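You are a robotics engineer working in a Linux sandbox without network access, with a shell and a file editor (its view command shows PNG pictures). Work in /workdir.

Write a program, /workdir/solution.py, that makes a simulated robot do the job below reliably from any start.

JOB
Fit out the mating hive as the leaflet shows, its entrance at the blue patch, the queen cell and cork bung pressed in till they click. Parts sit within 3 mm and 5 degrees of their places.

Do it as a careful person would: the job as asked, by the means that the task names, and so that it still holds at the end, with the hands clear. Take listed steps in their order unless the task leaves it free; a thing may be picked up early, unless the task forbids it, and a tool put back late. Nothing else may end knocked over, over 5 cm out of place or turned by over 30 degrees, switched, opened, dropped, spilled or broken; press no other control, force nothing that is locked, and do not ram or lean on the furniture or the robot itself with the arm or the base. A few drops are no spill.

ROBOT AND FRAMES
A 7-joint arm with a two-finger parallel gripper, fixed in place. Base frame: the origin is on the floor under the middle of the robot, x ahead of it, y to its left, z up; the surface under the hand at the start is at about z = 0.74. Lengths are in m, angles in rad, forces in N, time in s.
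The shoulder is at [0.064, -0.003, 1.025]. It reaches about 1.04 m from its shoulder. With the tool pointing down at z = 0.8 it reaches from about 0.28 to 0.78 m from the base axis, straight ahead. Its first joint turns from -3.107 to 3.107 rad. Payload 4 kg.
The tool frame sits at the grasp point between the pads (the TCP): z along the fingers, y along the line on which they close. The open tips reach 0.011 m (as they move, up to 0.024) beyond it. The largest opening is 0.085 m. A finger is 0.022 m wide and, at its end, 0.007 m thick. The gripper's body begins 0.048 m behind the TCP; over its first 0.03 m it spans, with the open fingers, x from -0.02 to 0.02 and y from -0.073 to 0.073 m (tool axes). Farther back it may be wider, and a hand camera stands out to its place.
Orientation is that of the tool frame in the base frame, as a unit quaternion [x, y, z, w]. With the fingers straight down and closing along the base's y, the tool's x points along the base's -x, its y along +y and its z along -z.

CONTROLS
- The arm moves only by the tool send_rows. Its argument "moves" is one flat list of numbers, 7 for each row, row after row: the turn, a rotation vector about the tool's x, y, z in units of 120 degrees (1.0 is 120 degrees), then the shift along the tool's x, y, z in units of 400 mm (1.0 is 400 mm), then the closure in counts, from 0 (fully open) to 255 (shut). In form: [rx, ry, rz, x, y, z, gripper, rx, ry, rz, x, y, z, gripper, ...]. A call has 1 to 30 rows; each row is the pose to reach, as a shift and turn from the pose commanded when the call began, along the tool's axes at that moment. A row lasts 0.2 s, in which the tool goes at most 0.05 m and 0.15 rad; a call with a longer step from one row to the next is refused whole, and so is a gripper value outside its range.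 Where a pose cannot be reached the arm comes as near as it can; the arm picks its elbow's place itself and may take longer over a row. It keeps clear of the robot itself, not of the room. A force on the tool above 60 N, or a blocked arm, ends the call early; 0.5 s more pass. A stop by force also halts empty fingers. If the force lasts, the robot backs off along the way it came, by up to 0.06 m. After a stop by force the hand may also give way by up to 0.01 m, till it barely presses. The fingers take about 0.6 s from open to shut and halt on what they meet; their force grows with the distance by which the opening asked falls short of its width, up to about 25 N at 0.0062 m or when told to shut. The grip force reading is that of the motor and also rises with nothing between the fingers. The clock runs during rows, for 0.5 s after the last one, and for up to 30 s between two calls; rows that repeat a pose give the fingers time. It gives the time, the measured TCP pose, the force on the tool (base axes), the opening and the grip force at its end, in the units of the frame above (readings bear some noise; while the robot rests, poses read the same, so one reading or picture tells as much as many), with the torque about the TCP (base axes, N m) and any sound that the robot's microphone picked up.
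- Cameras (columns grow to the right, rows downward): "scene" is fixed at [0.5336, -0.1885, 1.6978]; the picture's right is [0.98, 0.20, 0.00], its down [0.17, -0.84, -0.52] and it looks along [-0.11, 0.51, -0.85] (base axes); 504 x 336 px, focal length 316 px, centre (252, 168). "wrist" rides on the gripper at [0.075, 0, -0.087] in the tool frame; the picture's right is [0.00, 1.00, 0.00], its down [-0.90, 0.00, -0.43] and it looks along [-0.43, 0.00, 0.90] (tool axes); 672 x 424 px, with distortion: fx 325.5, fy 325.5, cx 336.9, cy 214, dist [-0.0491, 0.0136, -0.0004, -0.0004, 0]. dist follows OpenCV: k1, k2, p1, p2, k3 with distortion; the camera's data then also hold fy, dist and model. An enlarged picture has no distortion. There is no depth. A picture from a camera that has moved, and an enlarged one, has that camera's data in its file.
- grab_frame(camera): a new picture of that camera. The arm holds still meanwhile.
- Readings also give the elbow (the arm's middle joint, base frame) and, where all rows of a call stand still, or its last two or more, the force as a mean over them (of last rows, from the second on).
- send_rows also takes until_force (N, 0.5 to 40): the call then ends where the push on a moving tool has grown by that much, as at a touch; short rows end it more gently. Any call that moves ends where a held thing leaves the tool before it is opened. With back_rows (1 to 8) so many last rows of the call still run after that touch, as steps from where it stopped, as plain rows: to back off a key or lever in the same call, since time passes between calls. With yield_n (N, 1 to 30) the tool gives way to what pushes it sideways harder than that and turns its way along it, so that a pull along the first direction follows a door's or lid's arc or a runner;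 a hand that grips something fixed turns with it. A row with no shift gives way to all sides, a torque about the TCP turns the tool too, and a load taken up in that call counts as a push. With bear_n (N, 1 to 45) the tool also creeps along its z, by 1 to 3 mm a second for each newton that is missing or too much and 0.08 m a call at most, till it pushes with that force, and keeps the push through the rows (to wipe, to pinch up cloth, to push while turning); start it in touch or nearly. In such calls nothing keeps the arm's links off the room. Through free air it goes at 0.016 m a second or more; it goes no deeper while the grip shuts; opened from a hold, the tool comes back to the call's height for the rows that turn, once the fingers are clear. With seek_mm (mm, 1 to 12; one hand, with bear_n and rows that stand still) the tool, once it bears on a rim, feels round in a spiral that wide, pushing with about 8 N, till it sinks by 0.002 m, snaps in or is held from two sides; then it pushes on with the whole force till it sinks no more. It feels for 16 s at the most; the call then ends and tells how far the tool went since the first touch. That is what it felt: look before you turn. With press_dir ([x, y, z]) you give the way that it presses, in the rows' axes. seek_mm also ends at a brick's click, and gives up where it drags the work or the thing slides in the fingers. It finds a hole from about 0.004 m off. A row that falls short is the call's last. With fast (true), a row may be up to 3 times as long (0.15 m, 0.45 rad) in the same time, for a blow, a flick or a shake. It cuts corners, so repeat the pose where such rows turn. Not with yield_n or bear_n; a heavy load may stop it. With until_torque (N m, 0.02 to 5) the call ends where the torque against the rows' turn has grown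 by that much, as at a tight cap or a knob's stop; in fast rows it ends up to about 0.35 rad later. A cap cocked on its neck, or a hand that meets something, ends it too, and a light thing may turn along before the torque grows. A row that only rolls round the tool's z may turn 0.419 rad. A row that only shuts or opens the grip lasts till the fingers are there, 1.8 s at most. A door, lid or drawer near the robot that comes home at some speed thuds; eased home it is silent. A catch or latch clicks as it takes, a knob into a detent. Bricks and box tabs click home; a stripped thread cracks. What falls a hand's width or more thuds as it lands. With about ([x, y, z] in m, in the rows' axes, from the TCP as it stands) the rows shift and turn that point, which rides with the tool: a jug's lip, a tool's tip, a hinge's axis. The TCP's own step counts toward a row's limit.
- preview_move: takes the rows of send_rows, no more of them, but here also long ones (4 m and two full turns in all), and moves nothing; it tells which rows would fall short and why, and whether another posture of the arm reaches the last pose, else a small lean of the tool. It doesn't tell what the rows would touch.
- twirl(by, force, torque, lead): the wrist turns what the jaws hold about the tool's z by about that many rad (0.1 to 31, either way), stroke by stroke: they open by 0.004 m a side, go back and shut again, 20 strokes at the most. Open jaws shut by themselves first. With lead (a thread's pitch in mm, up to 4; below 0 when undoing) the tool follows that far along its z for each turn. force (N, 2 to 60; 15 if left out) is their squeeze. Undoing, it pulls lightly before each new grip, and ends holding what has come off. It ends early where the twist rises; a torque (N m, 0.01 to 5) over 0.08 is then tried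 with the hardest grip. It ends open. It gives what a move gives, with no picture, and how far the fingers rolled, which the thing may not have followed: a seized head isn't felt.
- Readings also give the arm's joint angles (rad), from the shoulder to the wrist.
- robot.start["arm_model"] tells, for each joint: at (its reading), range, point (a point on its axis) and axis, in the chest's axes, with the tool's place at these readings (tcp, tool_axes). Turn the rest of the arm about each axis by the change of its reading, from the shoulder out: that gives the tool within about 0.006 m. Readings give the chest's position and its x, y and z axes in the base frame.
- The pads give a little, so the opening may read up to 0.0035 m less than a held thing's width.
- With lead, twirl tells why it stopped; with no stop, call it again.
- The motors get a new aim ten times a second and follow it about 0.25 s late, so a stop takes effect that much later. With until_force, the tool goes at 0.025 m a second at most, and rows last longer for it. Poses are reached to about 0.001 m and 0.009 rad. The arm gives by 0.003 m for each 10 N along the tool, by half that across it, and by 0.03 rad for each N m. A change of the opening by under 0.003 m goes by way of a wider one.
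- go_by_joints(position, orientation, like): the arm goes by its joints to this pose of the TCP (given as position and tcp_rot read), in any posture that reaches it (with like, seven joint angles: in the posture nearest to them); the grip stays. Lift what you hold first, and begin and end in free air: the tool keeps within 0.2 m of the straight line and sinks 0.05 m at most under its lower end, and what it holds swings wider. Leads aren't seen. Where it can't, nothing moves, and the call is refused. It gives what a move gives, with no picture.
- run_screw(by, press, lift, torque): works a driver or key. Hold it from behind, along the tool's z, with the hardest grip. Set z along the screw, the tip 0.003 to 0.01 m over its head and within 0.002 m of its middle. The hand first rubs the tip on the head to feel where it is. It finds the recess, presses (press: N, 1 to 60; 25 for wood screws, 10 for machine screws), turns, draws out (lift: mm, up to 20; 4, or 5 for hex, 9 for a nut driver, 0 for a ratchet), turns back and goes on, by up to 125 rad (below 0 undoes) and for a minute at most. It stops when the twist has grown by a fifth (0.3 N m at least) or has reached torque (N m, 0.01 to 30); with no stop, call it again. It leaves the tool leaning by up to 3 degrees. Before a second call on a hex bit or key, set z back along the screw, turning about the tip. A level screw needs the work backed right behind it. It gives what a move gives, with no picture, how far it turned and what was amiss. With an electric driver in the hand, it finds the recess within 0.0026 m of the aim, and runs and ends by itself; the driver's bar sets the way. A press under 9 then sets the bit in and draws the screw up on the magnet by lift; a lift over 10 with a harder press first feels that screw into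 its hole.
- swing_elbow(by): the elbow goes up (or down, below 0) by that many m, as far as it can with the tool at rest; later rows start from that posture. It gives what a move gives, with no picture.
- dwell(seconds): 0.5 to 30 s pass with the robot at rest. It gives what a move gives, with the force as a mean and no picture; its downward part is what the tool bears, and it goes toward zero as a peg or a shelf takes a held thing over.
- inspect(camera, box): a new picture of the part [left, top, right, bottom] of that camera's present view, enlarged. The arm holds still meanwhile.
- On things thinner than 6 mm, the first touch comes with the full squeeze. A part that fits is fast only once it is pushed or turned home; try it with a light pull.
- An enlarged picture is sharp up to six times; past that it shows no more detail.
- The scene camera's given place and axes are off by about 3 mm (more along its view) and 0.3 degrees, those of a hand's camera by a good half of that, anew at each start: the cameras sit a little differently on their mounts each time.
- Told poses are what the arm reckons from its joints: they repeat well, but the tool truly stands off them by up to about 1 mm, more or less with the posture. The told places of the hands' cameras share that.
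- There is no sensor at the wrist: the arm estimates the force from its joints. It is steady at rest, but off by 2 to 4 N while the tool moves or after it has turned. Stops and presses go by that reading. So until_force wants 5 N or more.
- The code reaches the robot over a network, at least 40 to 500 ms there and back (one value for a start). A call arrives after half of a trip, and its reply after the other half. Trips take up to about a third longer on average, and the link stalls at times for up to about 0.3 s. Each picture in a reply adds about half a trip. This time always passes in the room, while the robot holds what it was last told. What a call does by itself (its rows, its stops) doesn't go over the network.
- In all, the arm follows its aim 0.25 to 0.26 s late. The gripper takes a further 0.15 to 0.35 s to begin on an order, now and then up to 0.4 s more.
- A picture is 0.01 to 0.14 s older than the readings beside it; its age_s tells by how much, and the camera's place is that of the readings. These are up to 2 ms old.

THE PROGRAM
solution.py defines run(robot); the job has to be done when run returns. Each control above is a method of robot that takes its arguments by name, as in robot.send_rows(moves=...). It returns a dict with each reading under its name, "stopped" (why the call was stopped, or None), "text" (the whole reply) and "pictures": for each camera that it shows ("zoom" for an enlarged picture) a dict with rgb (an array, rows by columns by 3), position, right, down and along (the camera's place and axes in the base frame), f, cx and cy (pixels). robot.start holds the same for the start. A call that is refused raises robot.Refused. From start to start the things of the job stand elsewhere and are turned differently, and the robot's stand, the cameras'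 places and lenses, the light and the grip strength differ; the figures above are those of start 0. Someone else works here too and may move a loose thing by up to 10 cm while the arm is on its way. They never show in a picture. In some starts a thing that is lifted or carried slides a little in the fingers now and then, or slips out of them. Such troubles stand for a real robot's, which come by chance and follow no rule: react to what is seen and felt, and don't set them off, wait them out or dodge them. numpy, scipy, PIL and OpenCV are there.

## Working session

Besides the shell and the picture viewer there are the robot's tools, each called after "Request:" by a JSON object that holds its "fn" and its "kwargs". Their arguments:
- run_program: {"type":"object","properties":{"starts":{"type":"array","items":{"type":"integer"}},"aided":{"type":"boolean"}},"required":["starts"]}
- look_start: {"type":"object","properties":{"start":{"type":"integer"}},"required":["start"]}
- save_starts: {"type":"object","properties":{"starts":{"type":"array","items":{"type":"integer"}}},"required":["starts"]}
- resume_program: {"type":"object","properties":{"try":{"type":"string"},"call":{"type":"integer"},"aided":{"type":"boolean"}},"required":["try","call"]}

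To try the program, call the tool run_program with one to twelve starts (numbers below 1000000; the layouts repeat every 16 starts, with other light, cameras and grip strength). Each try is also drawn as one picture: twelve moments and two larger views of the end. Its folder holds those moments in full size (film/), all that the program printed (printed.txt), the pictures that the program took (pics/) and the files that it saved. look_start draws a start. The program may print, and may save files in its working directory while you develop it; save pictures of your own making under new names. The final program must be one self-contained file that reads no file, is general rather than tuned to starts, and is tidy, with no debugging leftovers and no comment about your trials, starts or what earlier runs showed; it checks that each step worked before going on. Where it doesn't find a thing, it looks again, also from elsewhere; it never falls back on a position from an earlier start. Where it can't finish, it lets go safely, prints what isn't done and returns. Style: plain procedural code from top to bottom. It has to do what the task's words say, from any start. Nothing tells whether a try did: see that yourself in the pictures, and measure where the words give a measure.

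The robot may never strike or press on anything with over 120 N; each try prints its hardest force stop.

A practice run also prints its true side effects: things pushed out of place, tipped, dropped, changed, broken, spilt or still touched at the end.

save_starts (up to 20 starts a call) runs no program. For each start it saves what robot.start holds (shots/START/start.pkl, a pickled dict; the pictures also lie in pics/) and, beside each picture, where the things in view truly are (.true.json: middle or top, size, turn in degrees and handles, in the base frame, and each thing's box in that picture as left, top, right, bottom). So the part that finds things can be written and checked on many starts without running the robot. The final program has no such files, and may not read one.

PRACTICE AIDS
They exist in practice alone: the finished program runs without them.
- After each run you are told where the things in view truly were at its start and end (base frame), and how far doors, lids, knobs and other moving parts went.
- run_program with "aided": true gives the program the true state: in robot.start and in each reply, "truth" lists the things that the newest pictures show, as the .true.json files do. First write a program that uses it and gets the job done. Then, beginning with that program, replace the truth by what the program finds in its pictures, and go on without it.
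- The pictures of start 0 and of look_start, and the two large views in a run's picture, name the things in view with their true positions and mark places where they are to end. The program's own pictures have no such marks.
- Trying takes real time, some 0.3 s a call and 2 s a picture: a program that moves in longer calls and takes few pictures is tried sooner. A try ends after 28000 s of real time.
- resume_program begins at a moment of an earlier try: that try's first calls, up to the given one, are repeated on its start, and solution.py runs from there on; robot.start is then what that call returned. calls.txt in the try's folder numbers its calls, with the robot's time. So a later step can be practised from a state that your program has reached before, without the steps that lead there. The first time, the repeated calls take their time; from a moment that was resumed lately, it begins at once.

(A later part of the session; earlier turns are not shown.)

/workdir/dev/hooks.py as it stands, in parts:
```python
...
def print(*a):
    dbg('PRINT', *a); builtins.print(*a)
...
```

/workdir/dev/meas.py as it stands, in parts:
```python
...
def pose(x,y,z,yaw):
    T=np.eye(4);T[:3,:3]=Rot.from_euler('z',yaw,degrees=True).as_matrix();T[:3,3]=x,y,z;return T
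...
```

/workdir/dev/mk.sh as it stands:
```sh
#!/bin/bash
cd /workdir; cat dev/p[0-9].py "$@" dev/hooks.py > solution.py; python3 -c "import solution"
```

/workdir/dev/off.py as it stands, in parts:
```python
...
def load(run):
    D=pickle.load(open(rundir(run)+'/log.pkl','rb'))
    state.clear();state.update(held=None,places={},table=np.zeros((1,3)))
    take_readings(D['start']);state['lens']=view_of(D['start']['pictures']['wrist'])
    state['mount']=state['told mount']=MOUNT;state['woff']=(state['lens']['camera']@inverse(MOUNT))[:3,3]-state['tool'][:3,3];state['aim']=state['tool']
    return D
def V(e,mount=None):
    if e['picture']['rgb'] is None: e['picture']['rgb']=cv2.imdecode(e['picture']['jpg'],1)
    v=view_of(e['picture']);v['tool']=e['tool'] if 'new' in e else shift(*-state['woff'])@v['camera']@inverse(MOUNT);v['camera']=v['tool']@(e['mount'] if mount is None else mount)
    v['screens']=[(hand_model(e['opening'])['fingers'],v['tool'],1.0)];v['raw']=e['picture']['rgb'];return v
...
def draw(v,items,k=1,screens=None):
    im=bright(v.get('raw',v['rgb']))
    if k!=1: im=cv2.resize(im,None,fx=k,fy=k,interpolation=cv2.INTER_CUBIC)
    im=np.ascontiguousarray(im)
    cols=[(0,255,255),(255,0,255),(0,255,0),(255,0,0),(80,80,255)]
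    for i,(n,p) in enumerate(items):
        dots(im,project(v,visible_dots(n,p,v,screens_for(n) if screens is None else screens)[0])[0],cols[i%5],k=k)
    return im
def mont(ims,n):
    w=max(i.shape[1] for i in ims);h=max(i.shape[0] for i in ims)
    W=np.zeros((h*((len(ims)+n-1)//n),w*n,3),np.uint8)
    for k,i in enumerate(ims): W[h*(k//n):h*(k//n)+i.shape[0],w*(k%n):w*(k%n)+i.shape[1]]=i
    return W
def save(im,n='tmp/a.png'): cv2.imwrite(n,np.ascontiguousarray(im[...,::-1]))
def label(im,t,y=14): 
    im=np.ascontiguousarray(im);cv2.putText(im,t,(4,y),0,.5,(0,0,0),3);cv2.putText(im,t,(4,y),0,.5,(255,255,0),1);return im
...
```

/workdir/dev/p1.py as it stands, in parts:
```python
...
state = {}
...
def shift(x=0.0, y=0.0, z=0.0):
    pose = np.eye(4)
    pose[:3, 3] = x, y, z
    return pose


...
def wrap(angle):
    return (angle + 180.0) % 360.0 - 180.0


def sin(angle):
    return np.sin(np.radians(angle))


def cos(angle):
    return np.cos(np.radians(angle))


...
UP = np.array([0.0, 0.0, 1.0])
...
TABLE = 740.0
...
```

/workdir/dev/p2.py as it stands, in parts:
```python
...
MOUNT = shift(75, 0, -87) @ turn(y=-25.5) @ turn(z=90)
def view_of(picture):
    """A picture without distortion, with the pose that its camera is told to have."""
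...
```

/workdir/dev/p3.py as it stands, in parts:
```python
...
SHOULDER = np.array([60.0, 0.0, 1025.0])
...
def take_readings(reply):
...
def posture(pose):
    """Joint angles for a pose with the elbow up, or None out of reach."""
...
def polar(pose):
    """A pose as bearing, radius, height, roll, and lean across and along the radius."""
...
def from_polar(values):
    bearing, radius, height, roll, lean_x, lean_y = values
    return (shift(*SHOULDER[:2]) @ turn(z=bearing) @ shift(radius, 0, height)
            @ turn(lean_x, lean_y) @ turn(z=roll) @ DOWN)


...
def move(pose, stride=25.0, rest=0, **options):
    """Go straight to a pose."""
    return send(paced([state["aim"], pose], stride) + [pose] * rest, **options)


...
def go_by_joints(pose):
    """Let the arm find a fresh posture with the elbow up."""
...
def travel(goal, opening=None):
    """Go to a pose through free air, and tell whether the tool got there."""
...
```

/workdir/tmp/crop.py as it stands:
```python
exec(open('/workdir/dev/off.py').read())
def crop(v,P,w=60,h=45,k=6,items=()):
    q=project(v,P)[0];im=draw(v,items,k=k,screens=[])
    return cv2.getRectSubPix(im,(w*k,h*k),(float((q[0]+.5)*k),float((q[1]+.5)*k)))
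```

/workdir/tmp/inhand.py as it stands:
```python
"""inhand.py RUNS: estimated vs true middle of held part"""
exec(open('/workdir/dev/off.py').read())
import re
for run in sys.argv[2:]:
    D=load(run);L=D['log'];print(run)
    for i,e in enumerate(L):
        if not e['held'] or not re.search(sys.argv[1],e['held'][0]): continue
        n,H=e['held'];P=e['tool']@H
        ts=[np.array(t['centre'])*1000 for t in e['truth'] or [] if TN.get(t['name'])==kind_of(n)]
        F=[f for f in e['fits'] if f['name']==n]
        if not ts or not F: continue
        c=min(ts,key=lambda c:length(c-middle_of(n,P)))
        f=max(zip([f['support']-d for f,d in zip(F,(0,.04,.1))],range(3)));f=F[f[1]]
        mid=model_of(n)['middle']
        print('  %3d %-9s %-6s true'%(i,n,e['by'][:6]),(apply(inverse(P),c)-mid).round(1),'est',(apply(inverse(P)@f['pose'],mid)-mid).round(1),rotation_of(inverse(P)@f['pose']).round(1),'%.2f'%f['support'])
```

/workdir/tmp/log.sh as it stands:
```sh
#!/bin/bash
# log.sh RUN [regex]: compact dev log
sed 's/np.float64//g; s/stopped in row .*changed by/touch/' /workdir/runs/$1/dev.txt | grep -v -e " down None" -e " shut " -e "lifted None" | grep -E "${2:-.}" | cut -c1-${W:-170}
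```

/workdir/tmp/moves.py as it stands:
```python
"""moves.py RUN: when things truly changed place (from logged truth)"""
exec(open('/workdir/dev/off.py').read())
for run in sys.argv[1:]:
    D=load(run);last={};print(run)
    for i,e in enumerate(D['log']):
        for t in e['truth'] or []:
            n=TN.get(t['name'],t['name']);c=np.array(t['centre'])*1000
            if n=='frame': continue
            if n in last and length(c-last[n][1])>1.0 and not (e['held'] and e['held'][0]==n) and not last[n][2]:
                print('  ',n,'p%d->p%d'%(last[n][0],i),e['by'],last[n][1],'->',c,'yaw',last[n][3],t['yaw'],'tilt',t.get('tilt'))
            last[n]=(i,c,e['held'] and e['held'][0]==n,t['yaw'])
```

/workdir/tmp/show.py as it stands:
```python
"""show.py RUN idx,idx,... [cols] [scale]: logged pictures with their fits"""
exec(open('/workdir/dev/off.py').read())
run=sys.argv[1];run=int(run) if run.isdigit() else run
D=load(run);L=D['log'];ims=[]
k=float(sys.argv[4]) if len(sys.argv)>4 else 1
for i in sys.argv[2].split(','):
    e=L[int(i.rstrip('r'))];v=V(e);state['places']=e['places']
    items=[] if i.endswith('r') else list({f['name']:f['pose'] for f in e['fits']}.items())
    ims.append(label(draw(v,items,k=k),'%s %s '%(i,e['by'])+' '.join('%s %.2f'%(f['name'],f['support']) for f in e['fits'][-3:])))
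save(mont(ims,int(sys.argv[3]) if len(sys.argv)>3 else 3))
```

View /workdir/tmp/a.png

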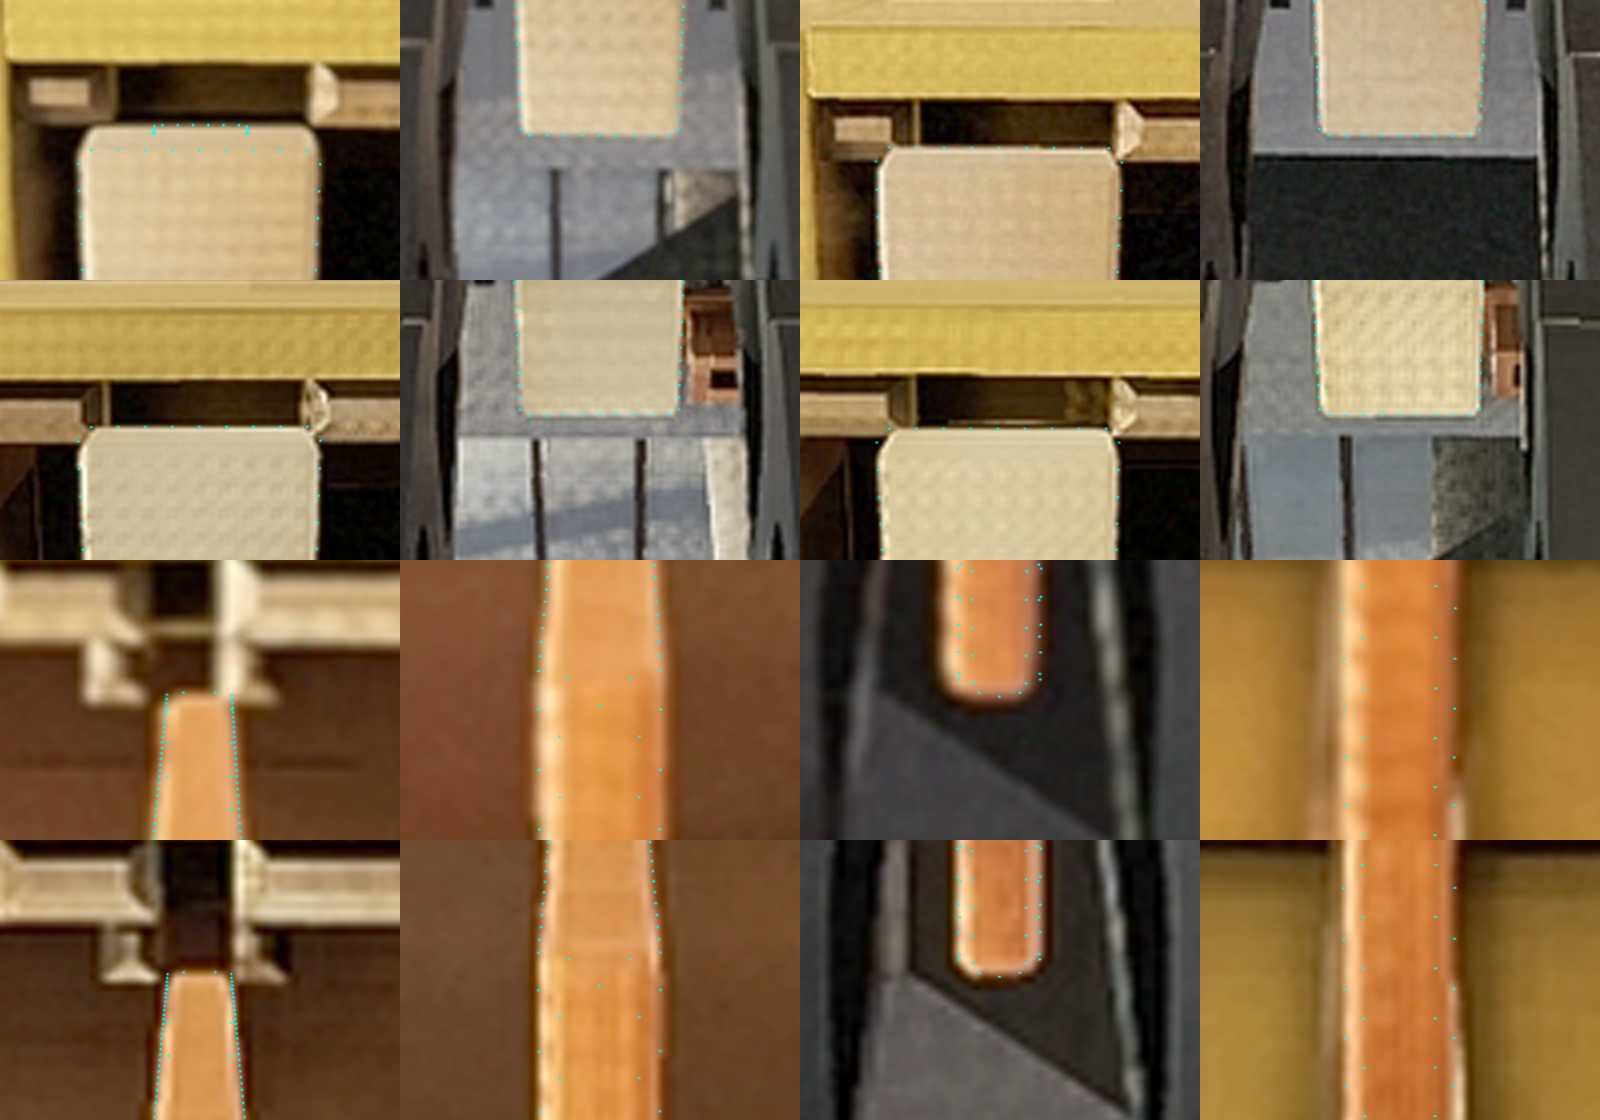

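```bash
cd /workdir && sed -i "s/,'%.2f'%f\['support'\])/,'%.2f'%f['support'],'tilt',[t['tilt'] for t in e['truth'] if length(np.array(t['centre'])*1000-c)<.1][0])/" tmp/inhand.py; python3 tmp/inhand.py 'gri|body|gate|tub|fond|crown|cell|bung|roof' 016_start{49,51,52,53,54,55,58,63} | grep -v '^0' | sort -k2,2 -s | cut -c7-; python3 tmp/moves.py 016_start{49,51,52,53,54,55,58,63} | grep -v -e sits_right -e look_at -e insert
```

```text
body      look_a true [ 0.2 -0.5  0.3] est [-0.2  0.   1. ] [-0.2  0.3 -0.2] 0.71 tilt 0
body      look_a true [ 0.1 -0.3 -0.6] est [-0.4 -0.1  0.4] [-0.2  0.1  0.1] 0.71 tilt 1
body      look_a true [ 1.1  1.4 -0.8] est [ 0.5  1.2 -0.5] [ 0.  -0.2 -0.2] 0.57 tilt 1
body      look_a true [ 1.8 -1.2  0.2] est [-0.   0.  -0.4] [-0.3 -0.   0. ] 0.69 tilt 1
body      look_a true [-0.9 -0.3  0.7] est [-0.6 -0.1  0.5] [-0.1  0.2  0.1] 0.72 tilt 0
body      look_a true [-1.2 10.  -4.6] est [-1.7  0.  -5.3] [-0.2  3.3  0. ] 0.69 tilt 3
body      look_a true [ 1.3 -0.4  0.2] est [ 0.2 -0.1  0. ] [ 0.2 -0.3  0.1] 0.58 tilt 1
body      insert true [ 1.3 -0.3  0.2] est [ 0.2 -0.1  0.3] [-0.2 -0.7 -0.1] 0.65 tilt 1
body      look_a true [-0.3 -0.3  0.2] est [ 0.1 -0.1 -0.1] [-0.3  0.5 -0. ] 0.66 tilt 1
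bung      set_do true [-0.2  0.8  0.3] est [-0.3  0.   0.8] [ 0.1 -0.   0. ] 0.83 tilt 0
bung      look_a true [ 0.9  0.2 -0.4] est [0.5 0.  0.2] [-0.  -0.1  0. ] 0.89 tilt 0
bung      look_a true [ 0.1 -0.3 -0.7] est [0.5 0.  0.6] [-0.1  0.4 -0. ] 0.88 tilt 0
bung      look_a true [ 0.9  0.3 -0.6] est [0.7 0.  0.4] [ 0.3  0.1 -0. ] 0.88 tilt 1
bung      look_a true [-0.5  0.3  0.8] est [ 0.1 -0.   0.9] [ 0.1 -0.2  0. ] 0.86 tilt 1
cell      set_do true [-0.4 -0.2 -0.6] est [-0.1  0.1 -0.3] [ 0.  -0.1 -0. ] 0.62 tilt 90
cell      look_a true [1.  0.8 0.5] est [0.2 0.  0.5] [-0.  -0.1 -0. ] 0.84 tilt 0
cell      look_a true [-0.1 -0.5 -0.6] est [0.3 0.  0.4] [-0.   0.2  0. ] 0.84 tilt 0
cell      look_a true [-0.5  0.5 -0.2] est [0.4 0.  0.2] [ 0.  -0.3 -0. ] 0.84 tilt 0
cell      set_do true [0.2 0.4 0.1] est [-0.1 -0.   0. ] [-0.1 -0.2  0. ] 0.77 tilt 90
cell      look_a true [0.3 0.2 0.2] est [-0.1 -0.   0. ] [-0.  -0.1 -0. ] 0.80 tilt 0
crown     look_a true [-0.7 -0.2  0. ] est [-0.1  0.7  0.4] [0.2 0.  0.1] 0.84 tilt 0
crown     look_a true [-0.1 -0.2 -0.4] est [-0.1  0.3 -0.2] [0.  0.1 0. ] 0.84 tilt 0
crown     look_a true [-0.6 -0.7 -0.3] est [-0.1 -0.4  0.2] [ 0.  0. -0.] 0.74 tilt 0
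crown     look_a true [-0.  -0.3  0.3] est [-0.1 -0.1  0.5] [-0.1  0.2 -0. ] 0.83 tilt 0
fondant   look_a true [-0.4  0.2  0.1] est [-0.1  0.2  0.6] [ 0.1  0.1 -0. ] 0.62 tilt 0
fondant   look_a true [-0.3  0.6 -0.4] est [-0.   0.7  0.4] [0.2 0.  0. ] 0.60 tilt 0
fondant   look_a true [ 0.5 -0.2 -0.1] est [0.  0.5 0.3] [ 0.1 -0.1  0.1] 0.62 tilt 0
fondant   look_a true [-0.1  0.5 -0.2] est [-0.  -0.2  0.1] [-0.2 -0.1 -0.1] 0.61 tilt 0
fondant   set_do true [ 0.   0.7 -0.8] est [-0.2  0.2 -0. ] [ 0.1  0.3 -0. ] 0.70 tilt 0
fondant   look_a true [-0.2  0.3  0.7] est [ 0.  -0.1  0.4] [-0.2 -0.   0.2] 0.55 tilt 0
gate      look_a true [ 0.4 -0.5 -0.2] est [0.  0.  0.7] [-0.1 -0.  -0. ] 0.90 tilt 0
gate      look_a true [ 0.7 -0.5 -1.4] est [0.1 0.  0.2] [-0.  -0.1 -0.1] 0.86 tilt 0
gate      look_a true [-0.7  0.5 -0.3] est [-0.1  0.4  0.5] [-0.2  0.3  0. ] 0.87 tilt 0
gate      look_a true [-0.8  0.3 -0.4] est [-0.  -0.   0.2] [-0.1  0.  -0. ] 0.75 tilt 0
gate      look_a true [ 0.4 -0.8 -0.9] est [ 0.1 -0.1  0.1] [-0.3 -0.1 -0.1] 0.78 tilt 0
gate      look_a true [ 0.6 -0.2 -1.2] est [ 0.  0. -0.] [-0.1  0.   0. ] 0.61 tilt 0
gate      look_a true [ 0.1  0.6 -0.5] est [ 0.1 -0.1  0.9] [-1.3 -0.3  0.1] 0.76 tilt 1
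gate      look_a true [-0.1  0.3 -1. ] est [0.  0.1 0.1] [-0.2 -0.   0. ] 0.80 tilt 1
gate      look_a true [ 0.2 -0.  -0.5] est [-0.   0.2 -0. ] [ 0.  -0.1 -0.1] 0.89 tilt 0
gate      look_a true [-0.6  0.1 -0.7] est [ 0.  -0.1  0.1] [-0.1 -0.1 -0. ] 0.73 tilt 0
gate      look_a true [0.  0.8 0.5] est [ 0.   0.1 -0. ] [-0.2 -0.2 -0.1] 0.86 tilt 1
gate      look_a true [-0.6  0.5 -0.1] est [-0.  -0.1 -0.1] [-0.2 -0.  -0. ] 0.86 tilt 1
gate      look_a true [-0.6  1.1 -3.4] est [-0.   1.3 -2.2] [-1.2  0.1 -0.1] 0.70 tilt 1
gate      look_a true [ 0.2 -0.2 -2. ] est [-0.  0.  0.] [ 0.2  0.  -0. ] 0.75 tilt 2
gate      insert true [-0.2  0.1 -1.6] est [-0.1 -0.  -0.1] [ 0.1  0.  -0. ] 0.57 tilt 2
gate      look_a true [-0.2 -0.3 -0.1] est [ 0.  -0.4  0.1] [-0.4  0.  -0.1] 0.85 tilt 0
gate      look_a true [-0.7 -0.1 -1. ] est [ 0.  -0.2  0.1] [-0.4 -0.  -0. ] 0.74 tilt 1
grille    look_a true [ 0.2  0.9 -0.7] est [-0.2  0.   0.1] [-0.   0.2 -0.2] 0.77 tilt 0
grille    look_a true [ 0.5 -0.  -0.2] est [-0.5  0.   0.1] [ 0.1 -0.1  0.1] 0.79 tilt 0
grille    look_a true [-0.3  0.7 -1.2] est [-0.  -0.   0.6] [-0.   0.1 -0. ] 0.65 tilt 0
grille    look_a true [0.8 1.  0.7] est [ 0.  -0.   0.3] [ 0.  -0.1  0.1] 0.78 tilt 0
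grille    look_a true [ 0.4 -0.  -0.6] est [-0.4  0.   0.1] [0.2 0.2 0. ] 0.85 tilt 0
grille    look_a true [ 1.5 -0.6  1.3] est [0.4 0.1 0.8] [0.  0.1 0. ] 0.81 tilt 1
grille    look_a true [1.  0.4 0.1] est [0.6 0.  0.3] [ 0.2 -0.4  0.1] 0.69 tilt 1
grille    look_a true [ 1.1  0.7 -0.5] est [ 0.1  0.  -0. ] [ 0.1 -0.1  0. ] 0.77 tilt 0
roof      look_a true [-0.7  0.7 -0.1] est [-0.2 -0.1 -0.9] [-0.1 -0.   0.1] 0.89 tilt 0
roof      look_a true [-0.7 -0.2 -0.4] est [-0.4  0.  -0.9] [0.  0.  0.1] 0.83 tilt 0
roof      look_a true [-1.6 -0.1 -0.2] est [-1.9 -0.1 -0.9] [-0.  -0.4  0. ] 0.77 tilt 0
tub       look_a true [-1.   0.2 -0.4] est [-0.1  0.  -0.4] [-0.3  0.1 -0. ] 0.75 tilt 0
tub       look_a true [ 0.  -0.5 -1.1] est [ 0.  -0.3  0.2] [-0.2 -0.2 -0.2] 0.64 tilt 0
tub       look_a true [ 0.7 -0.2 -0.4] est [-0.2  0.3 -0.1] [ 0.1  0.2 -0.1] 0.79 tilt 1
tub       look_a true [-0.2  0.4 -0.8] est [-0.2  0.1 -0.2] [-0.2  0.2  0.1] 0.75 tilt 0
tub       look_a true [-0.2 -0.2  0.2] est [ 0.  -0.2  0.4] [-0.1 -0.2  0. ] 0.73 tilt 0
016_start49
016_start51
016_start52
   excluder p59->p60 all_in_place [517. 408. 818.] -> [518. 409. 818.] yaw -45.0 -45.0 tilt 0
016_start53
   body p25->p26 take [604. 423. 790.] -> [570. 470. 790.] yaw 9.0 9.0 tilt 0
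016_start54
   tub p39->p40 take [368. 283. 786.] -> [343. 265. 786.] yaw -45.0 -46.0 tilt 0
016_start55
016_start58
016_start63
```

```bash
cd /workdir && cat > tmp/t.py <<'E'
exec(open('/workdir/tmp/crop.py').read())
ims=[]
for run,i in (('016_start58',42),('016_start55',38),('016_start55',39),('016_start52',51),('016_start52',52),('016_start55',11),('016_start55',26),('016_start55',27),('016_start55',14)):
    D=load(run);e=D['log'][i];v=V(e);ims.append(label(draw(v,[],k=.9),run+' %d '%i+e['by']))
save(mont(ims,3))
E
python3 tmp/t.py; tmp/log.sh 016_start55 "confirm body"
```

```text
[37 56s p11] confirm body [((0.54), '[243.8 830.7 738.1] [-0.37  0.28 64.56]')]
```

View /workdir/tmp/a.png

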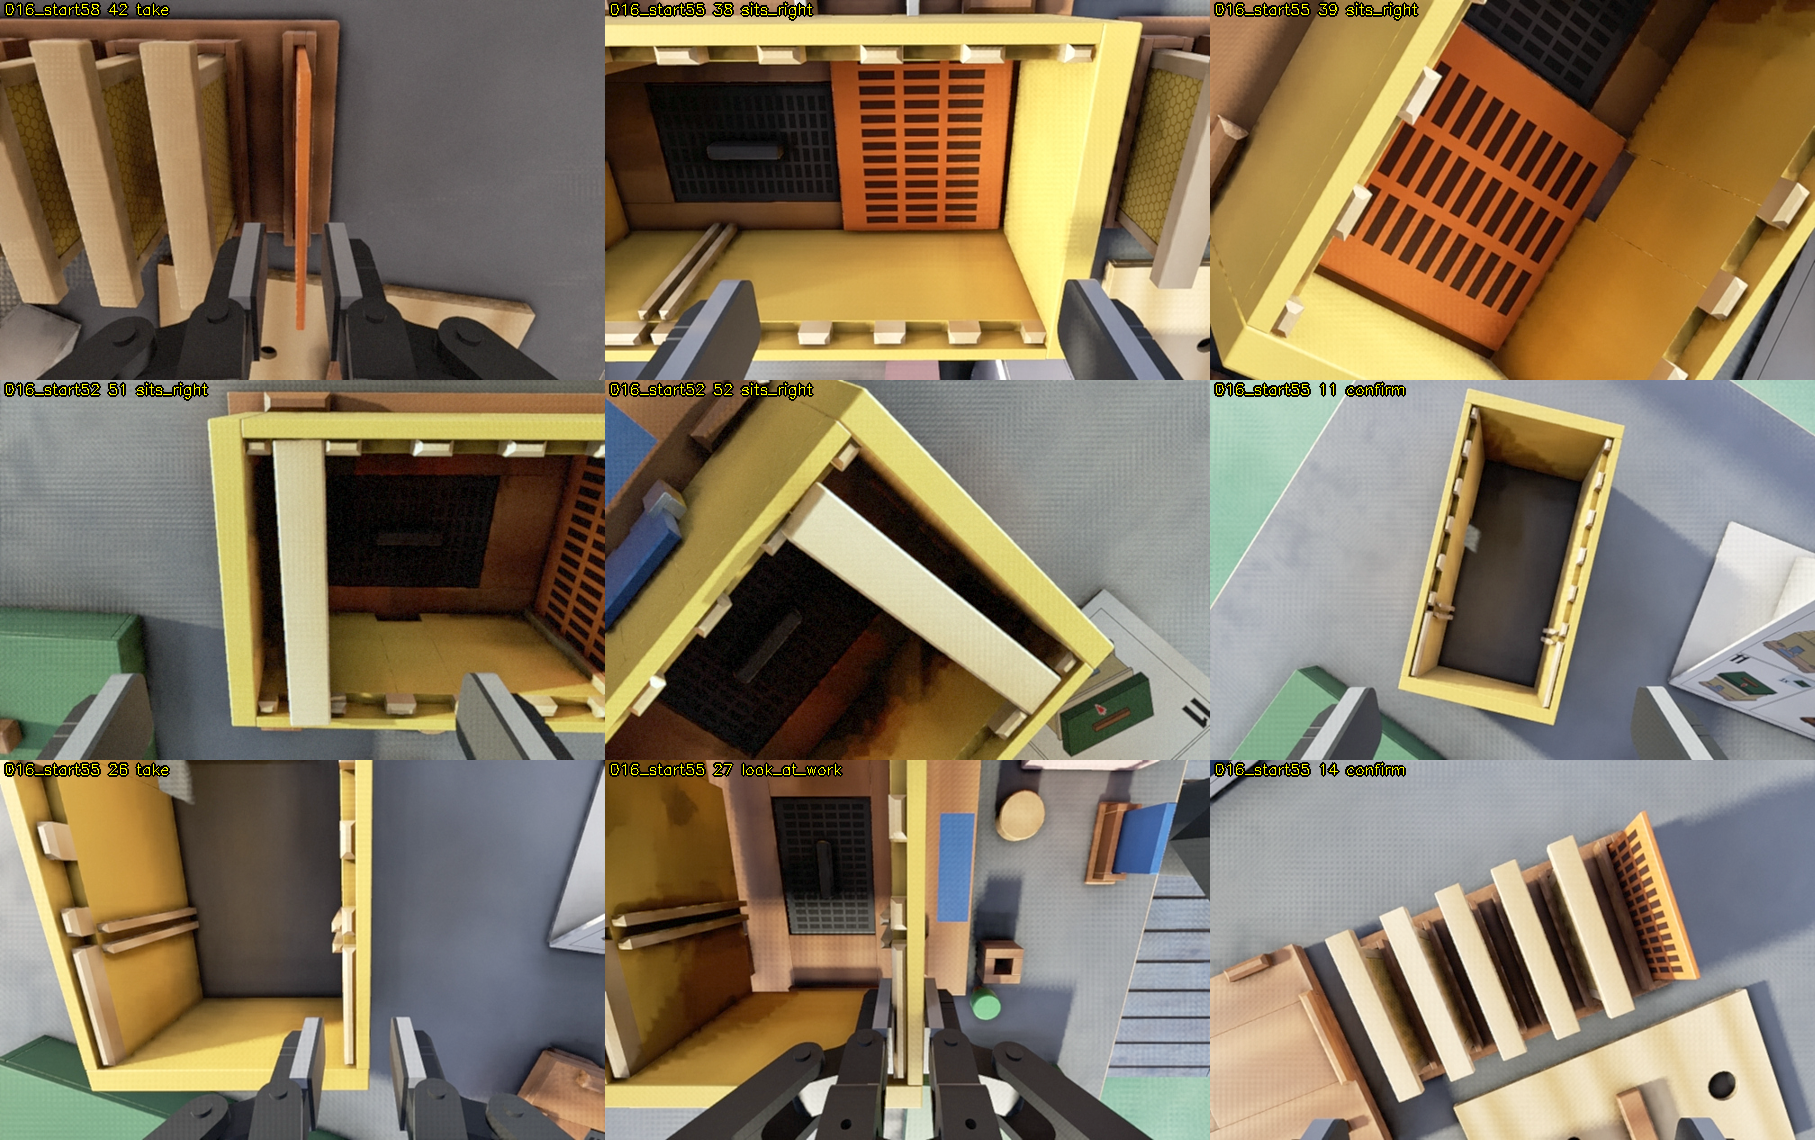

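```bash
cd /workdir && grep -n -B6 -A3 "left the tool" runs/01[1-5]*/dev.txt | sed 's/np.float64//g' | cut -c1-260 | head -50; ls runs/012_start27/film | head -20; tail -5 runs/012_start27/calls.txt | cut -c1-200
```

```text
runs/012_start27/dev.txt-163-[283 469s p53]   home 17.996484496252492 [-0.9  0.3  0.5] [-0.09 -0.23  0.2 ] lag [-0.1 -0.5 -0.1] [-0.01  0.13  0.34]
runs/012_start27/dev.txt-164-[285 470s p54]  seen frame 3 [0.  0.6 0.4] [ 0.42  0.02 -0.  ] 0.82
runs/012_start27/dev.txt-165-[287 474s p54]   home 10.996484496252492 [-0.5  0.2  0.1] [-0.37 -0.02  0.19] lag [ 0.2 -0.3 -0.5] [-0.15  0.02  0.14]
runs/012_start27/dev.txt-166-[288 476s p54]  down None [0.2 0.3 0.1] [ 0.12 -0.31  0.2 ] [-0.7  0.2  1.7]
runs/012_start27/dev.txt-167-[289 477s p54]  shut 18.2 34.8 [ 0.9 -0.2 -1. ] [0.2  0.1  0.15] [-1.3  0.   2.9]
runs/012_start27/dev.txt-168-[290 480s p54]  lifted None 18.2 [ 0.4 -0.8 -1.6]
runs/012_start27/dev.txt:169:[291 484s p54]    >> send_rows ['stopped in row 14: the held thing left the tool; the commanded pose is now the measured one']
runs/012_start27/dev.txt-170-[291 484s p54] PRINT failed frame 3
--
runs/014_start32/dev.txt-40-[129 245s p31]  inserted stopped in row 8: the force on the tool changed by 0 [-1.7 -1.  -3.4] [ 0.7  -0.14  0.36] [-0.1  0.1  1.3] False
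runs/014_start32/dev.txt-41-[131 247s p32]  in hand grille [0.1 0.5 0.1] [ 1.71 -0.6   0.2 ] [0.72, 0.54, 0.52]
runs/014_start32/dev.txt-42-[135 252s p33]  in hand grille [ 0.  -0.1  0.1] [ 0.09  0.12 -0.16] [0.79, 0.76, 0.71]
runs/014_start32/dev.txt-43-[135 252s p33]  base floor [-0.2 -0.1  0.1] [-0.    0.   -0.02] 0.82 joints [ 46.  56. -22.  63.  21.  64.  67.]
runs/014_start32/dev.txt-44-[140 261s p33]  inserted stopped in row 7: the force on the tool changed by 0 [ 0.9  1.9 -5.9] [-0.02  0.25 -0.22] [ 0.1 -1.7  0.2] False
runs/014_start32/dev.txt-45-[142 262s p34]  in hand grille [ 0.  -0.1  0.1] [-0.08 -0.31 -0.07] [0.8, 0.77, 0.72]
runs/014_start32/dev.txt:46:[144 268s p34]    >> send_rows ['stopped in row 14: the held thing left the tool; the commanded pose is now the measured one']
runs/014_start32/dev.txt-47-[148 275s p34] FIND AGAIN grille [200.9 408.2 768. ] [ -0.21  -0.02 130.59]
runs/014_start32/dev.txt-48-[151 279s p35] confirm grille [((0.62), '[205.4 413.6 739.6] [  0.01   0.01 -51.78]'), ((0.5), '[201.7 418.3 739.7] [  0.03   0.02 -51.82]')]
runs/014_start32/dev.txt-49-[151 279s p35] PLAN grille {'pose': '[ 0.  0. 30.] [180.   0.   0.]', 'width': 8, 'cost': (2.7763372293015607), 'name': 'grille', 'source': '[205.4 413.6 739.6] [  0.01  -0.01 128.22]', 'target': '[416.9 509.6 764.6] [  0.03   0.   
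--
runs/014_start32/dev.txt-226-[555 991s p93] PLAN roof {'pose': '[ 0.   0.  67.8] [180.   0.   0.]', 'width': 20, 'cost': (2.5812686077539095), 'name': 'roof', 'source': '[ 50.4 634.4 739.5] [ -0.01   0.   135.13]', 'target': '[439.9 485.5 861.9] [  0.07  -0.01
runs/014_start32/dev.txt-227-[558 998s p94]   wide roof 0.85
runs/014_start32/dev.txt-228-[563 1005s p95]  seen roof [ 0.5 -0.1  0.5] [ 0.05  0.22 -0.04] 0.81 joints [ 81.  57. -23.  57.  20.  69.  33.]
runs/014_start32/dev.txt-229-[566 1010s p95]  down None [ 0.5  0.  -0.3] [ 0.1  -0.33  0.11] [ 1.  -0.8  1.2]
runs/014_start32/dev.txt-230-[567 1012s p95]  shut 19.900000000000002 35.9 [ 0.5  0.  -0.2] [ 0.04 -0.18  0.11] [ 0.4 -0.2  0.4]
runs/014_start32/dev.txt-231-[568 1014s p95]  lifted None 19.900000000000002 [-0.1 -0.1 -0.4]
runs/014_start32/dev.txt:232:[569 1018s p95]    >> send_rows ['heard: thud', 'stopped in row 15: the held thing left the tool; the commanded pose is now the measured one']
runs/014_start32/dev.txt-233-[569 1018s p95] LOST roof [277.2 586.7 908.1] [ -0.73   0.29 134.71] hive [-186.6  -44.4  137.7] [ -1.    -0.04 179.89] from [-194.4 -126.2  168.5] [-0.01  0.61 -0.41]
runs/014_start32/dev.txt-234-[570 1020s p95] FIND AGAIN roof [277.2 586.7 908.1] [ -0.73   0.29 134.71]
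runs/014_start32/dev.txt-235-[574 1027s p96] confirm roof [((0.19), '[298.5 574.3 739.9] [  -0.01    0.03 -134.15]'), ((0.18), '[250.4 575.4 740.1] [  0.05   0.05 148.7 ]')]
00_0s.png
01_28s.png
02_56s.png
03_78s.png
04_101s.png
05_129s.png
06_154s.png
07_197s.png
08_248s.png
09_313s.png
10_392s.png
11_484s.png
287 474.4 s send_rows
288 475.8 s send_rows
289 477.4 s send_rows
290 479.8 s send_rows
291 483.5 s send_rows
```

View /workdir/runs/012_start27/film.png

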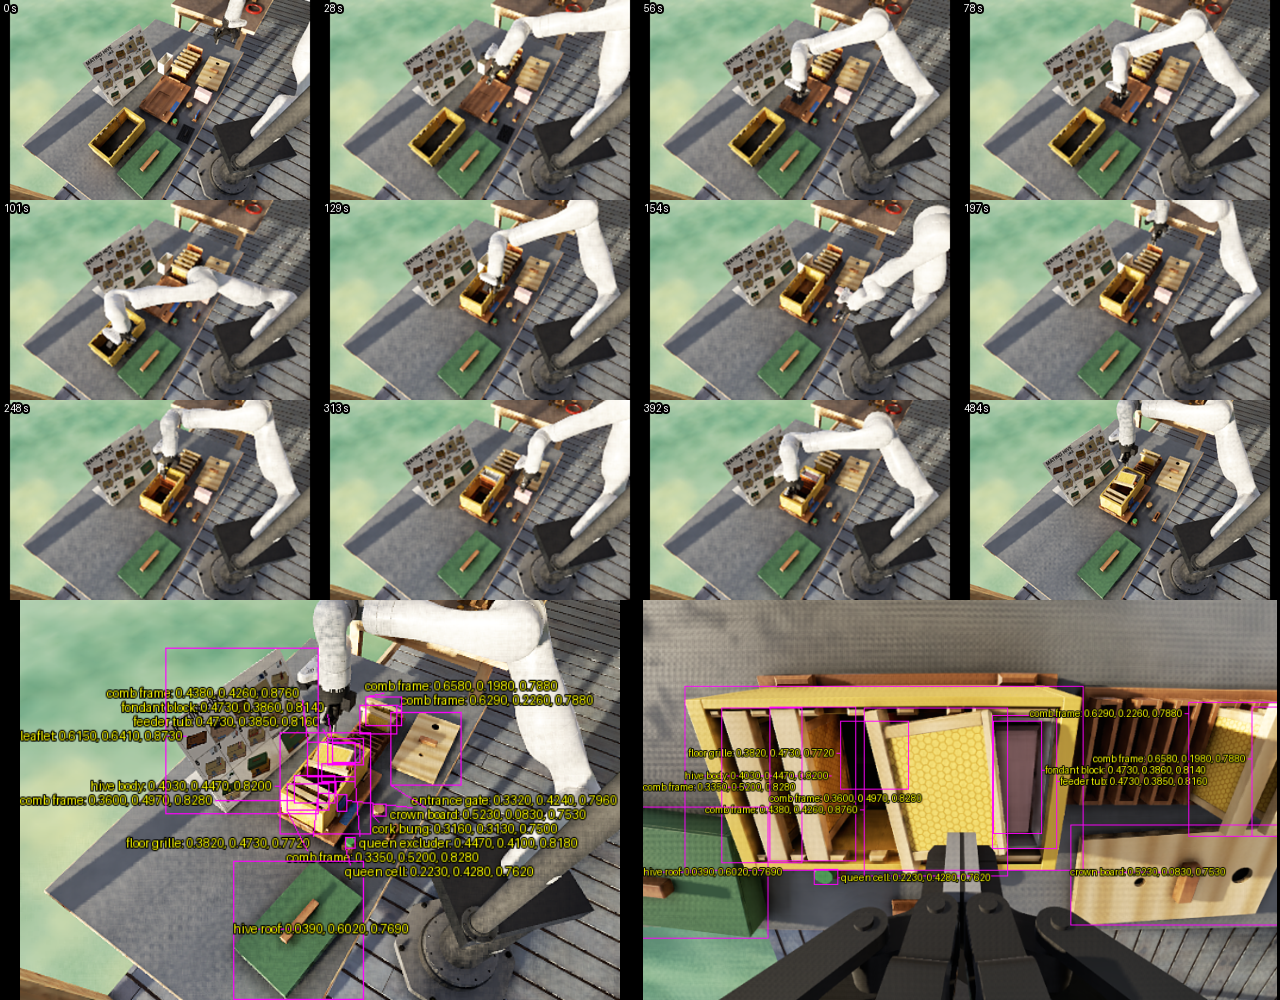

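```bash
cd /workdir && W=200 tmp/log.sh 014_start32 | awk '/LOST roof/{f=1} f' | head -30; python3 tmp/show.py 014_start32 96r,97r,98r,99r 2 1
```

```text
[569 1018s p95] LOST roof [277.2 586.7 908.1] [ -0.73   0.29 134.71] hive [-186.6  -44.4  137.7] [ -1.    -0.04 179.89] from [-194.4 -126.2  168.5] [-0.01  0.61 -0.41]
[570 1020s p95] FIND AGAIN roof [277.2 586.7 908.1] [ -0.73   0.29 134.71]
[574 1027s p96] confirm roof [((0.19), '[298.5 574.3 739.9] [  -0.01    0.03 -134.15]'), ((0.18), '[250.4 575.4 740.1] [  0.05   0.05 148.7 ]')]
[580 1036s p98] confirm roof [((0.85), '[161.6 623.4 739.7] [  0.    -0.01 134.9 ]'), ((0.66), '[178.1 606.8 739.5] [  0.01  -0.04 -45.06]')]
[580 1036s p98] PLAN roof {'pose': '[ 0.   0.  67.8] [180.   0.   0.]', 'width': 20, 'cost': (2.780447345852291), 'name': 'roof', 'source': '[161.6 623.4 739.7] [  0.    -0.01 134.9 ]', 'target': '[43
[583 1041s p99]   wide roof 0.86
[587 1047s p100]  seen roof [0.6 0.1 0.3] [0.09 0.21 0.  ] 0.84 joints [ 72.  57. -21.  58.  19.  69.  44.]
[595 1062s p101]  in hand roof [-0.4  0.  -0.6] [ 0.07 -0.56  0.09] [0.82, 0.83, 0.74]
[595 1062s p101]  base crown [-0.  0.  0.] [-0.  0.  0.] 0.0 joints [ 44.  48. -23.  49.  17.  86.  74.]
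[602 1076s p101]  inserted stopped in row 10: the force on the tool changed b 0 [0.2 0.2 0.1] [-0.07  0.2  -0.01] [ 1.5  1.2 -2.3] False
[609 1085s p102] SEATED roof [-1.1  0.2  0.1] [ 0.01 -0.24 -0.02] [0.85, 0.8] (0.9122807017543859, (0.57))
[610 1088s p102] PRINT The hive is fitted out.
```

View /workdir/tmp/a.png

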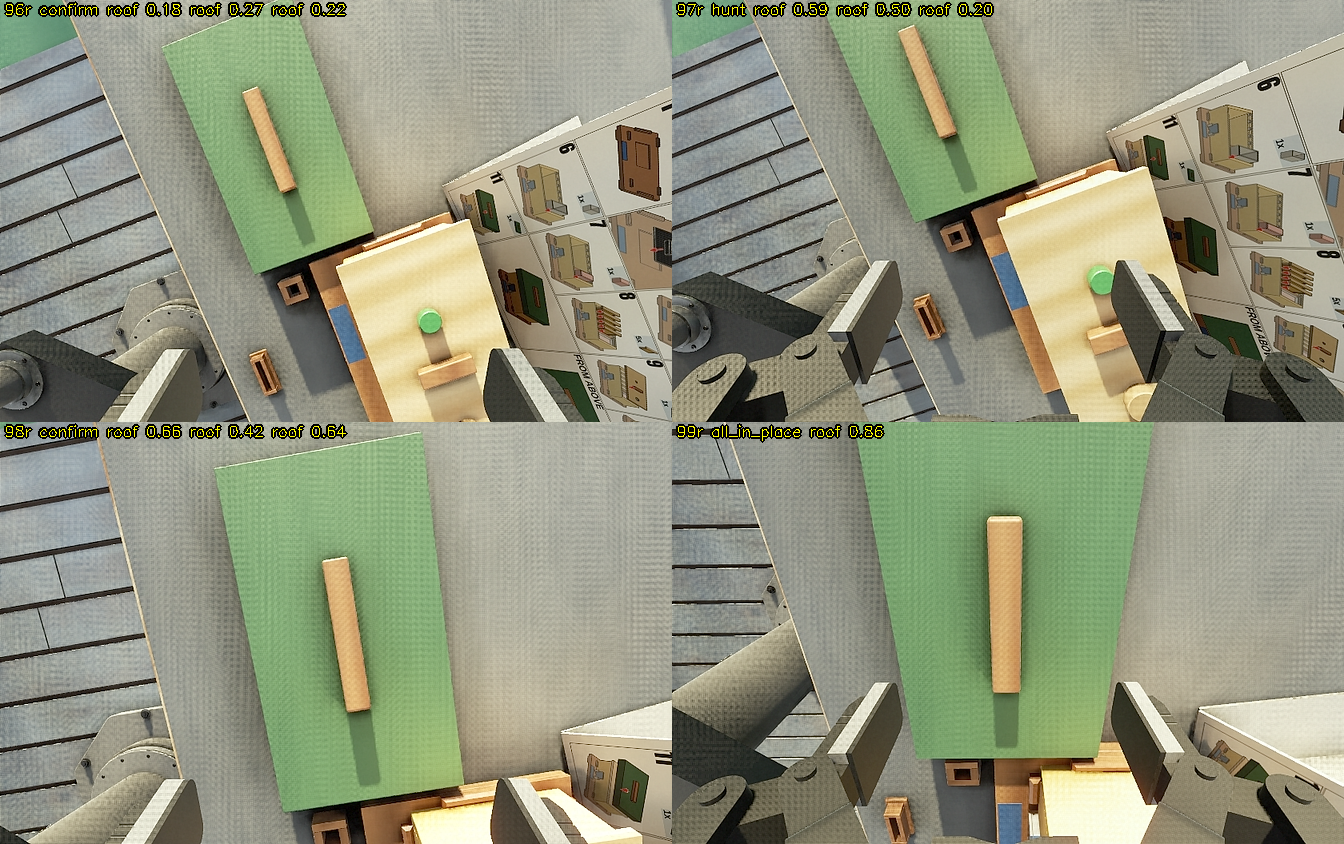

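```bash
cd /workdir && W=250 tmp/log.sh 016_start51 | awk '/PLAN cell/{f=1} f' | grep -e joints -e elbow -e PLAN -e reach -e SEATED -e inserted| head -30 | cut -c1-220; python3 - <<'E'
import pickle,numpy as np
D=pickle.load(open('/workdir/runs/016_start51/log.pkl','rb'))
m=D['start']['arm_model']
print(m)
E
```

```text
[467 729s p81] PLAN cell {'pose': '[16.2 -0.   0.2] [  84.5    -0.   -158.93]', 'width': 14, 'cost': (87.54107605750592), 'name': 'cell', 'source': '[235.8 578.3 778.1] [-108.63  143.51    0.01]', 'target': '[525.9 164.6
[474 745s p83]  seen cell [ 0.4 -0.1 -0.3] [-0.01  0.01 -0.04] 0.8 joints [ 63.  50. -12. 128.  -3. -53.  11.]
[481 762s p83]    >> swing_elbow ['out of reach, approached as far as the arm can: row 1']
[481 762s p83]   elbow [45. 59. 22. 72.  7. 73. 47.] [-0.5  0.3 -0.4] [-0.06 -0.08  0.12]
[495 782s p86] PLAN cell {'pose': '[-14.5   0.   49.6] [164.44   0.    73.21]', 'width': 24, 'cost': (55.858684955766876), 'name': 'cell', 'source': '[522.9 164.5 752. ] [ 76.01  64.65 -76.03]', 'target': '[405.7 518.9 8
[497 791s p86]    >> swing_elbow ['out of reach, approached as far as the arm can: row 1']
[497 791s p86]   elbow [ -2.  35.  15. 108. -60.  62. -43.] [0.1 0.3 0.3] [ 0.06  0.09 -0.14]
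[503 797s p88]  seen cell [-0.6  0.3 -0. ] [ 0.06  0.   -0.  ] 0.83 joints [ -4.  46.  11. 110. -69.  55. -30.]
[511 816s p88]    >> swing_elbow ['out of reach, approached as far as the arm can: row 1']
[511 816s p88]   elbow [  67.   27.   13.  116. -162.   11.  158.] [-0.3  0.4  0.7] [-0.02 -0.09  0.14]
[513 817s p89]  base crown [ 1.  -1.3 -0.1] [-0.   -0.   -0.13] 0.76 joints [  67.   27.   13.  116. -162.   11.  158.]
[520 827s p89]  inserted touch 0 [ 0.5  0.5 -0.4] [0.2  0.09 0.21] [-1.2  0.7  1. ] True
[527 835s p90] SEATED cell [0.2 0.1 0.3] [-0.04  0.02 -0.  ] [0.83, 0.81] (0.9805194805194806, (0.77))
[528 835s p90] PLAN bung {'pose': '[ 0.   0.  30.8] [180.   0.   0.]', 'width': 34, 'cost': (0.20580023997376287), 'name': 'bung', 'source': '[178.6 443.5 740.1] [ 0.   -0.   79.88]', 'target': '[504.5 417.6 870.2] [ 0.0
[535 846s p92]  seen bung [-0.5 -0.2  0.7] [-0.    0.03 -0.01] 0.86 joints [  45.   50.  -49.  101. -132.  -52.  144.]
[543 860s p93]  base crown [-0.3 -0.1 -0.1] [-0.01  0.01  0.15] 0.74 joints [  25.   54.  -47.   57. -143.  -81.  161.]
[549 868s p93]  inserted touch 0 [ 0.5 -0.2 -1.3] [-0.19  0.04 -0.1 ] [-0.7 -0.6  1.2] True
[556 876s p94] SEATED bung [0.  0.1 0.6] [-0.  0. -0.] [0.8, 0.79] (1.0, (0.835))
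[557 876s p94] PLAN roof {'pose': '[ 0.   0.  67.8] [180.   0.   0.]', 'width': 20, 'cost': (2.7458416401976873), 'name': 'roof', 'source': '[ 70.4 641.1 739.8] [  0.    -0.01 139.33]', 'target': '[440.2 482.3 862.1] [ -
[558 880s p94]    >> send_rows ['out of reach, approached as far as the arm can: row 8 (row 8: joint 6, 7 at its end (1 is at the shoulder); short by 0.013 m and 0.052 rad)']
[559 881s p94]    >> send_rows ['out of reach, approached as far as the arm can: row 1 (row 1: joint 6, 7 at its end (1 is at the shoulder); short by 0.006 m and 0.017 rad)']
[560 882s p94]    >> send_rows ['out of reach, approached as far as the arm can: row 1 (row 1: joint 6, 7 at its end (1 is at the shoulder); short by 0.006 m and 0.017 rad)']
[560 882s p94] PLAN roof {'pose': '[ 0.   0.  67.8] [180.   0.   0.]', 'width': 20, 'cost': (2.7458416401976873), 'name': 'roof', 'source': '[ 70.4 641.1 739.8] [  0.    -0.01 139.33]', 'target': '[440.2 482.3 862.1] [ -
[561 883s p94]    >> send_rows ['out of reach, approached as far as the arm can: row 1 (row 1: joint 6, 7 at its end (1 is at the shoulder); short by 0.006 m and 0.017 rad)']
[562 884s p94]    >> send_rows ['out of reach, approached as far as the arm can: row 1 (row 1: joint 6, 7 at its end (1 is at the shoulder); short by 0.006 m and 0.017 rad)']
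[563 884s p94]    >> send_rows ['out of reach, approached as far as the arm can: row 1 (row 1: joint 6, 7 at its end (1 is at the shoulder); short by 0.006 m and 0.017 rad)']
[563 884s p94] PLAN roof {'pose': '[ 0.   0.  67.8] [180.   0.   0.]', 'width': 20, 'cost': (2.7458416401976873), 'name': 'roof', 'source': '[ 70.4 641.1 739.8] [  0.    -0.01 139.33]', 'target': '[440.2 482.3 862.1] [ -
[564 886s p94]    >> send_rows ['out of reach, approached as far as the arm can: row 1 (row 1: joint 6, 7 at its end (1 is at the shoulder); short by 0.006 m and 0.017 rad)']
[565 887s p94]    >> send_rows ['out of reach, approached as far as the arm can: row 2 (row 2: joint 7 at its end (1 is at the shoulder); short by 0.022 m and 0.087 rad)']
[566 887s p94]    >> send_rows ['out of reach, approached as far as the arm can: row 1 (row 1: joint 7 at its end (1 is at the shoulder); short by 0.011 m and 0.035 rad)']
{'at': [-0.53617, 0.44576, -1.11282, 1.61111, 0.40876, 1.34198, 2.50769], 'range': [[-3.05433, 3.05433], [-2.19911, 2.19911], [-3.05433, 3.05433], [0.03491, 2.53073], [-3.05433, 3.05433], [-2.04204, 2.04204], [-3.05433, 3.05433]], 'point': [[0.06, 0.0, -0.1284], [0.0573, -0.0046, 0.0], [0.132, -0.0564, 0.1898], [0.2069, -0.0977, 0.3821], [0.3677, 0.0273, 0.3373], [0.4508, 0.0884, 0.3133], [0.4507, 0.0885, 0.1458]], 'axis': [[0.0, 0.0, 1.0], [0.5109, 0.8597, 0.0], [-0.3706, 0.2202, -0.9023], [-0.4698, 0.7936, 0.3867], [-0.7856, -0.5756, 0.2269], [-0.5912, 0.8066, -0.0006], [-0.0003, 0.0005, 1.0]], 'slides': [False, False, False, False, False, False, False], 'tcp': [0.4508, 0.0884, 0.0038], 'tool_axes': [[-1.0, 0.0015, -0.0003], [0.0015, 1.0, -0.0005], [0.0003, -0.0005, -1.0]]}
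```

```bash
cd /workdir
cat > dev/e8.py <<'E'
def run(robot):
    state.clear()
    state.update({"robot": robot, "held": None, "mount": MOUNT, "lag": np.zeros(3), "done": [], "set aside": [],
                  "places": {"robot": shift(*SHOULDER[:2], TABLE)}, "table": np.zeros((1, 3))})
    take_readings(robot.start)
    state.update(aim=state["tool"], closure=0, lens=view_of(robot.start["pictures"]["wrist"]))
    move(shift(z=max(0, 1100 - state["aim"][2, 3])) @ state["aim"], 45)
    b = polar(state["aim"])[0]
    def gj(pose, flip):
        like = posture(pose)
        if flip: like[4:] = wrap(like[4] + 180), -like[5], wrap(like[6] + 180)
        try:
            take_readings(robot.go_by_joints(position=(pose[:3, 3] / 1000).tolist(), like=np.radians(like).clip(-2.9, 2.9).tolist(), orientation=Rotation.from_matrix(pose[:3, :3]).as_quat().tolist()))
            state["aim"] = pose
            print('gj', flip, like.round(), np.degrees(state["joints"]).round(), state["reply"]["clock"], state["reply"]["stopped"])
        except robot.Refused as e: print('refused', flip, e)
    gj(from_polar((b, 420, 1130, 0, 0, 0)), 0)
    for r, z in ((420, 1130), (560, 1100), (380, 1060)):
        gj(from_polar((b, r, z, 60, 20, 0)), 1)
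        gj(from_polar((b, r, z, 0, 0, 0)), 0)
    for roll, a in ((0, 45), (90, 45), (-90, 45), (45, 45), (-45, 45), (135, 45), (-135, 45), (0, 90), (180, 90), (45, -45), (-45, -45)):
        lean = 90 * np.cross(-UP, (cos(a), sin(a), 0))
        goal = from_polar((b, 600, 1050, roll, lean[0], lean[1]))
        if posture(goal) is None: print('none', roll, a); continue
        ok = travel(goal)
        print(roll, a, ok, posture(goal).round(), np.degrees(state["joints"]).round(), 'y up', goal[2, 1].round(2))
        ok = travel(from_polar((b, 500, 1080, 0, 0, 0)))
        print('   back', ok, np.degrees(state["joints"]).round())
E
dev/mk.sh dev/e8.py
```

```text
(no output)
```

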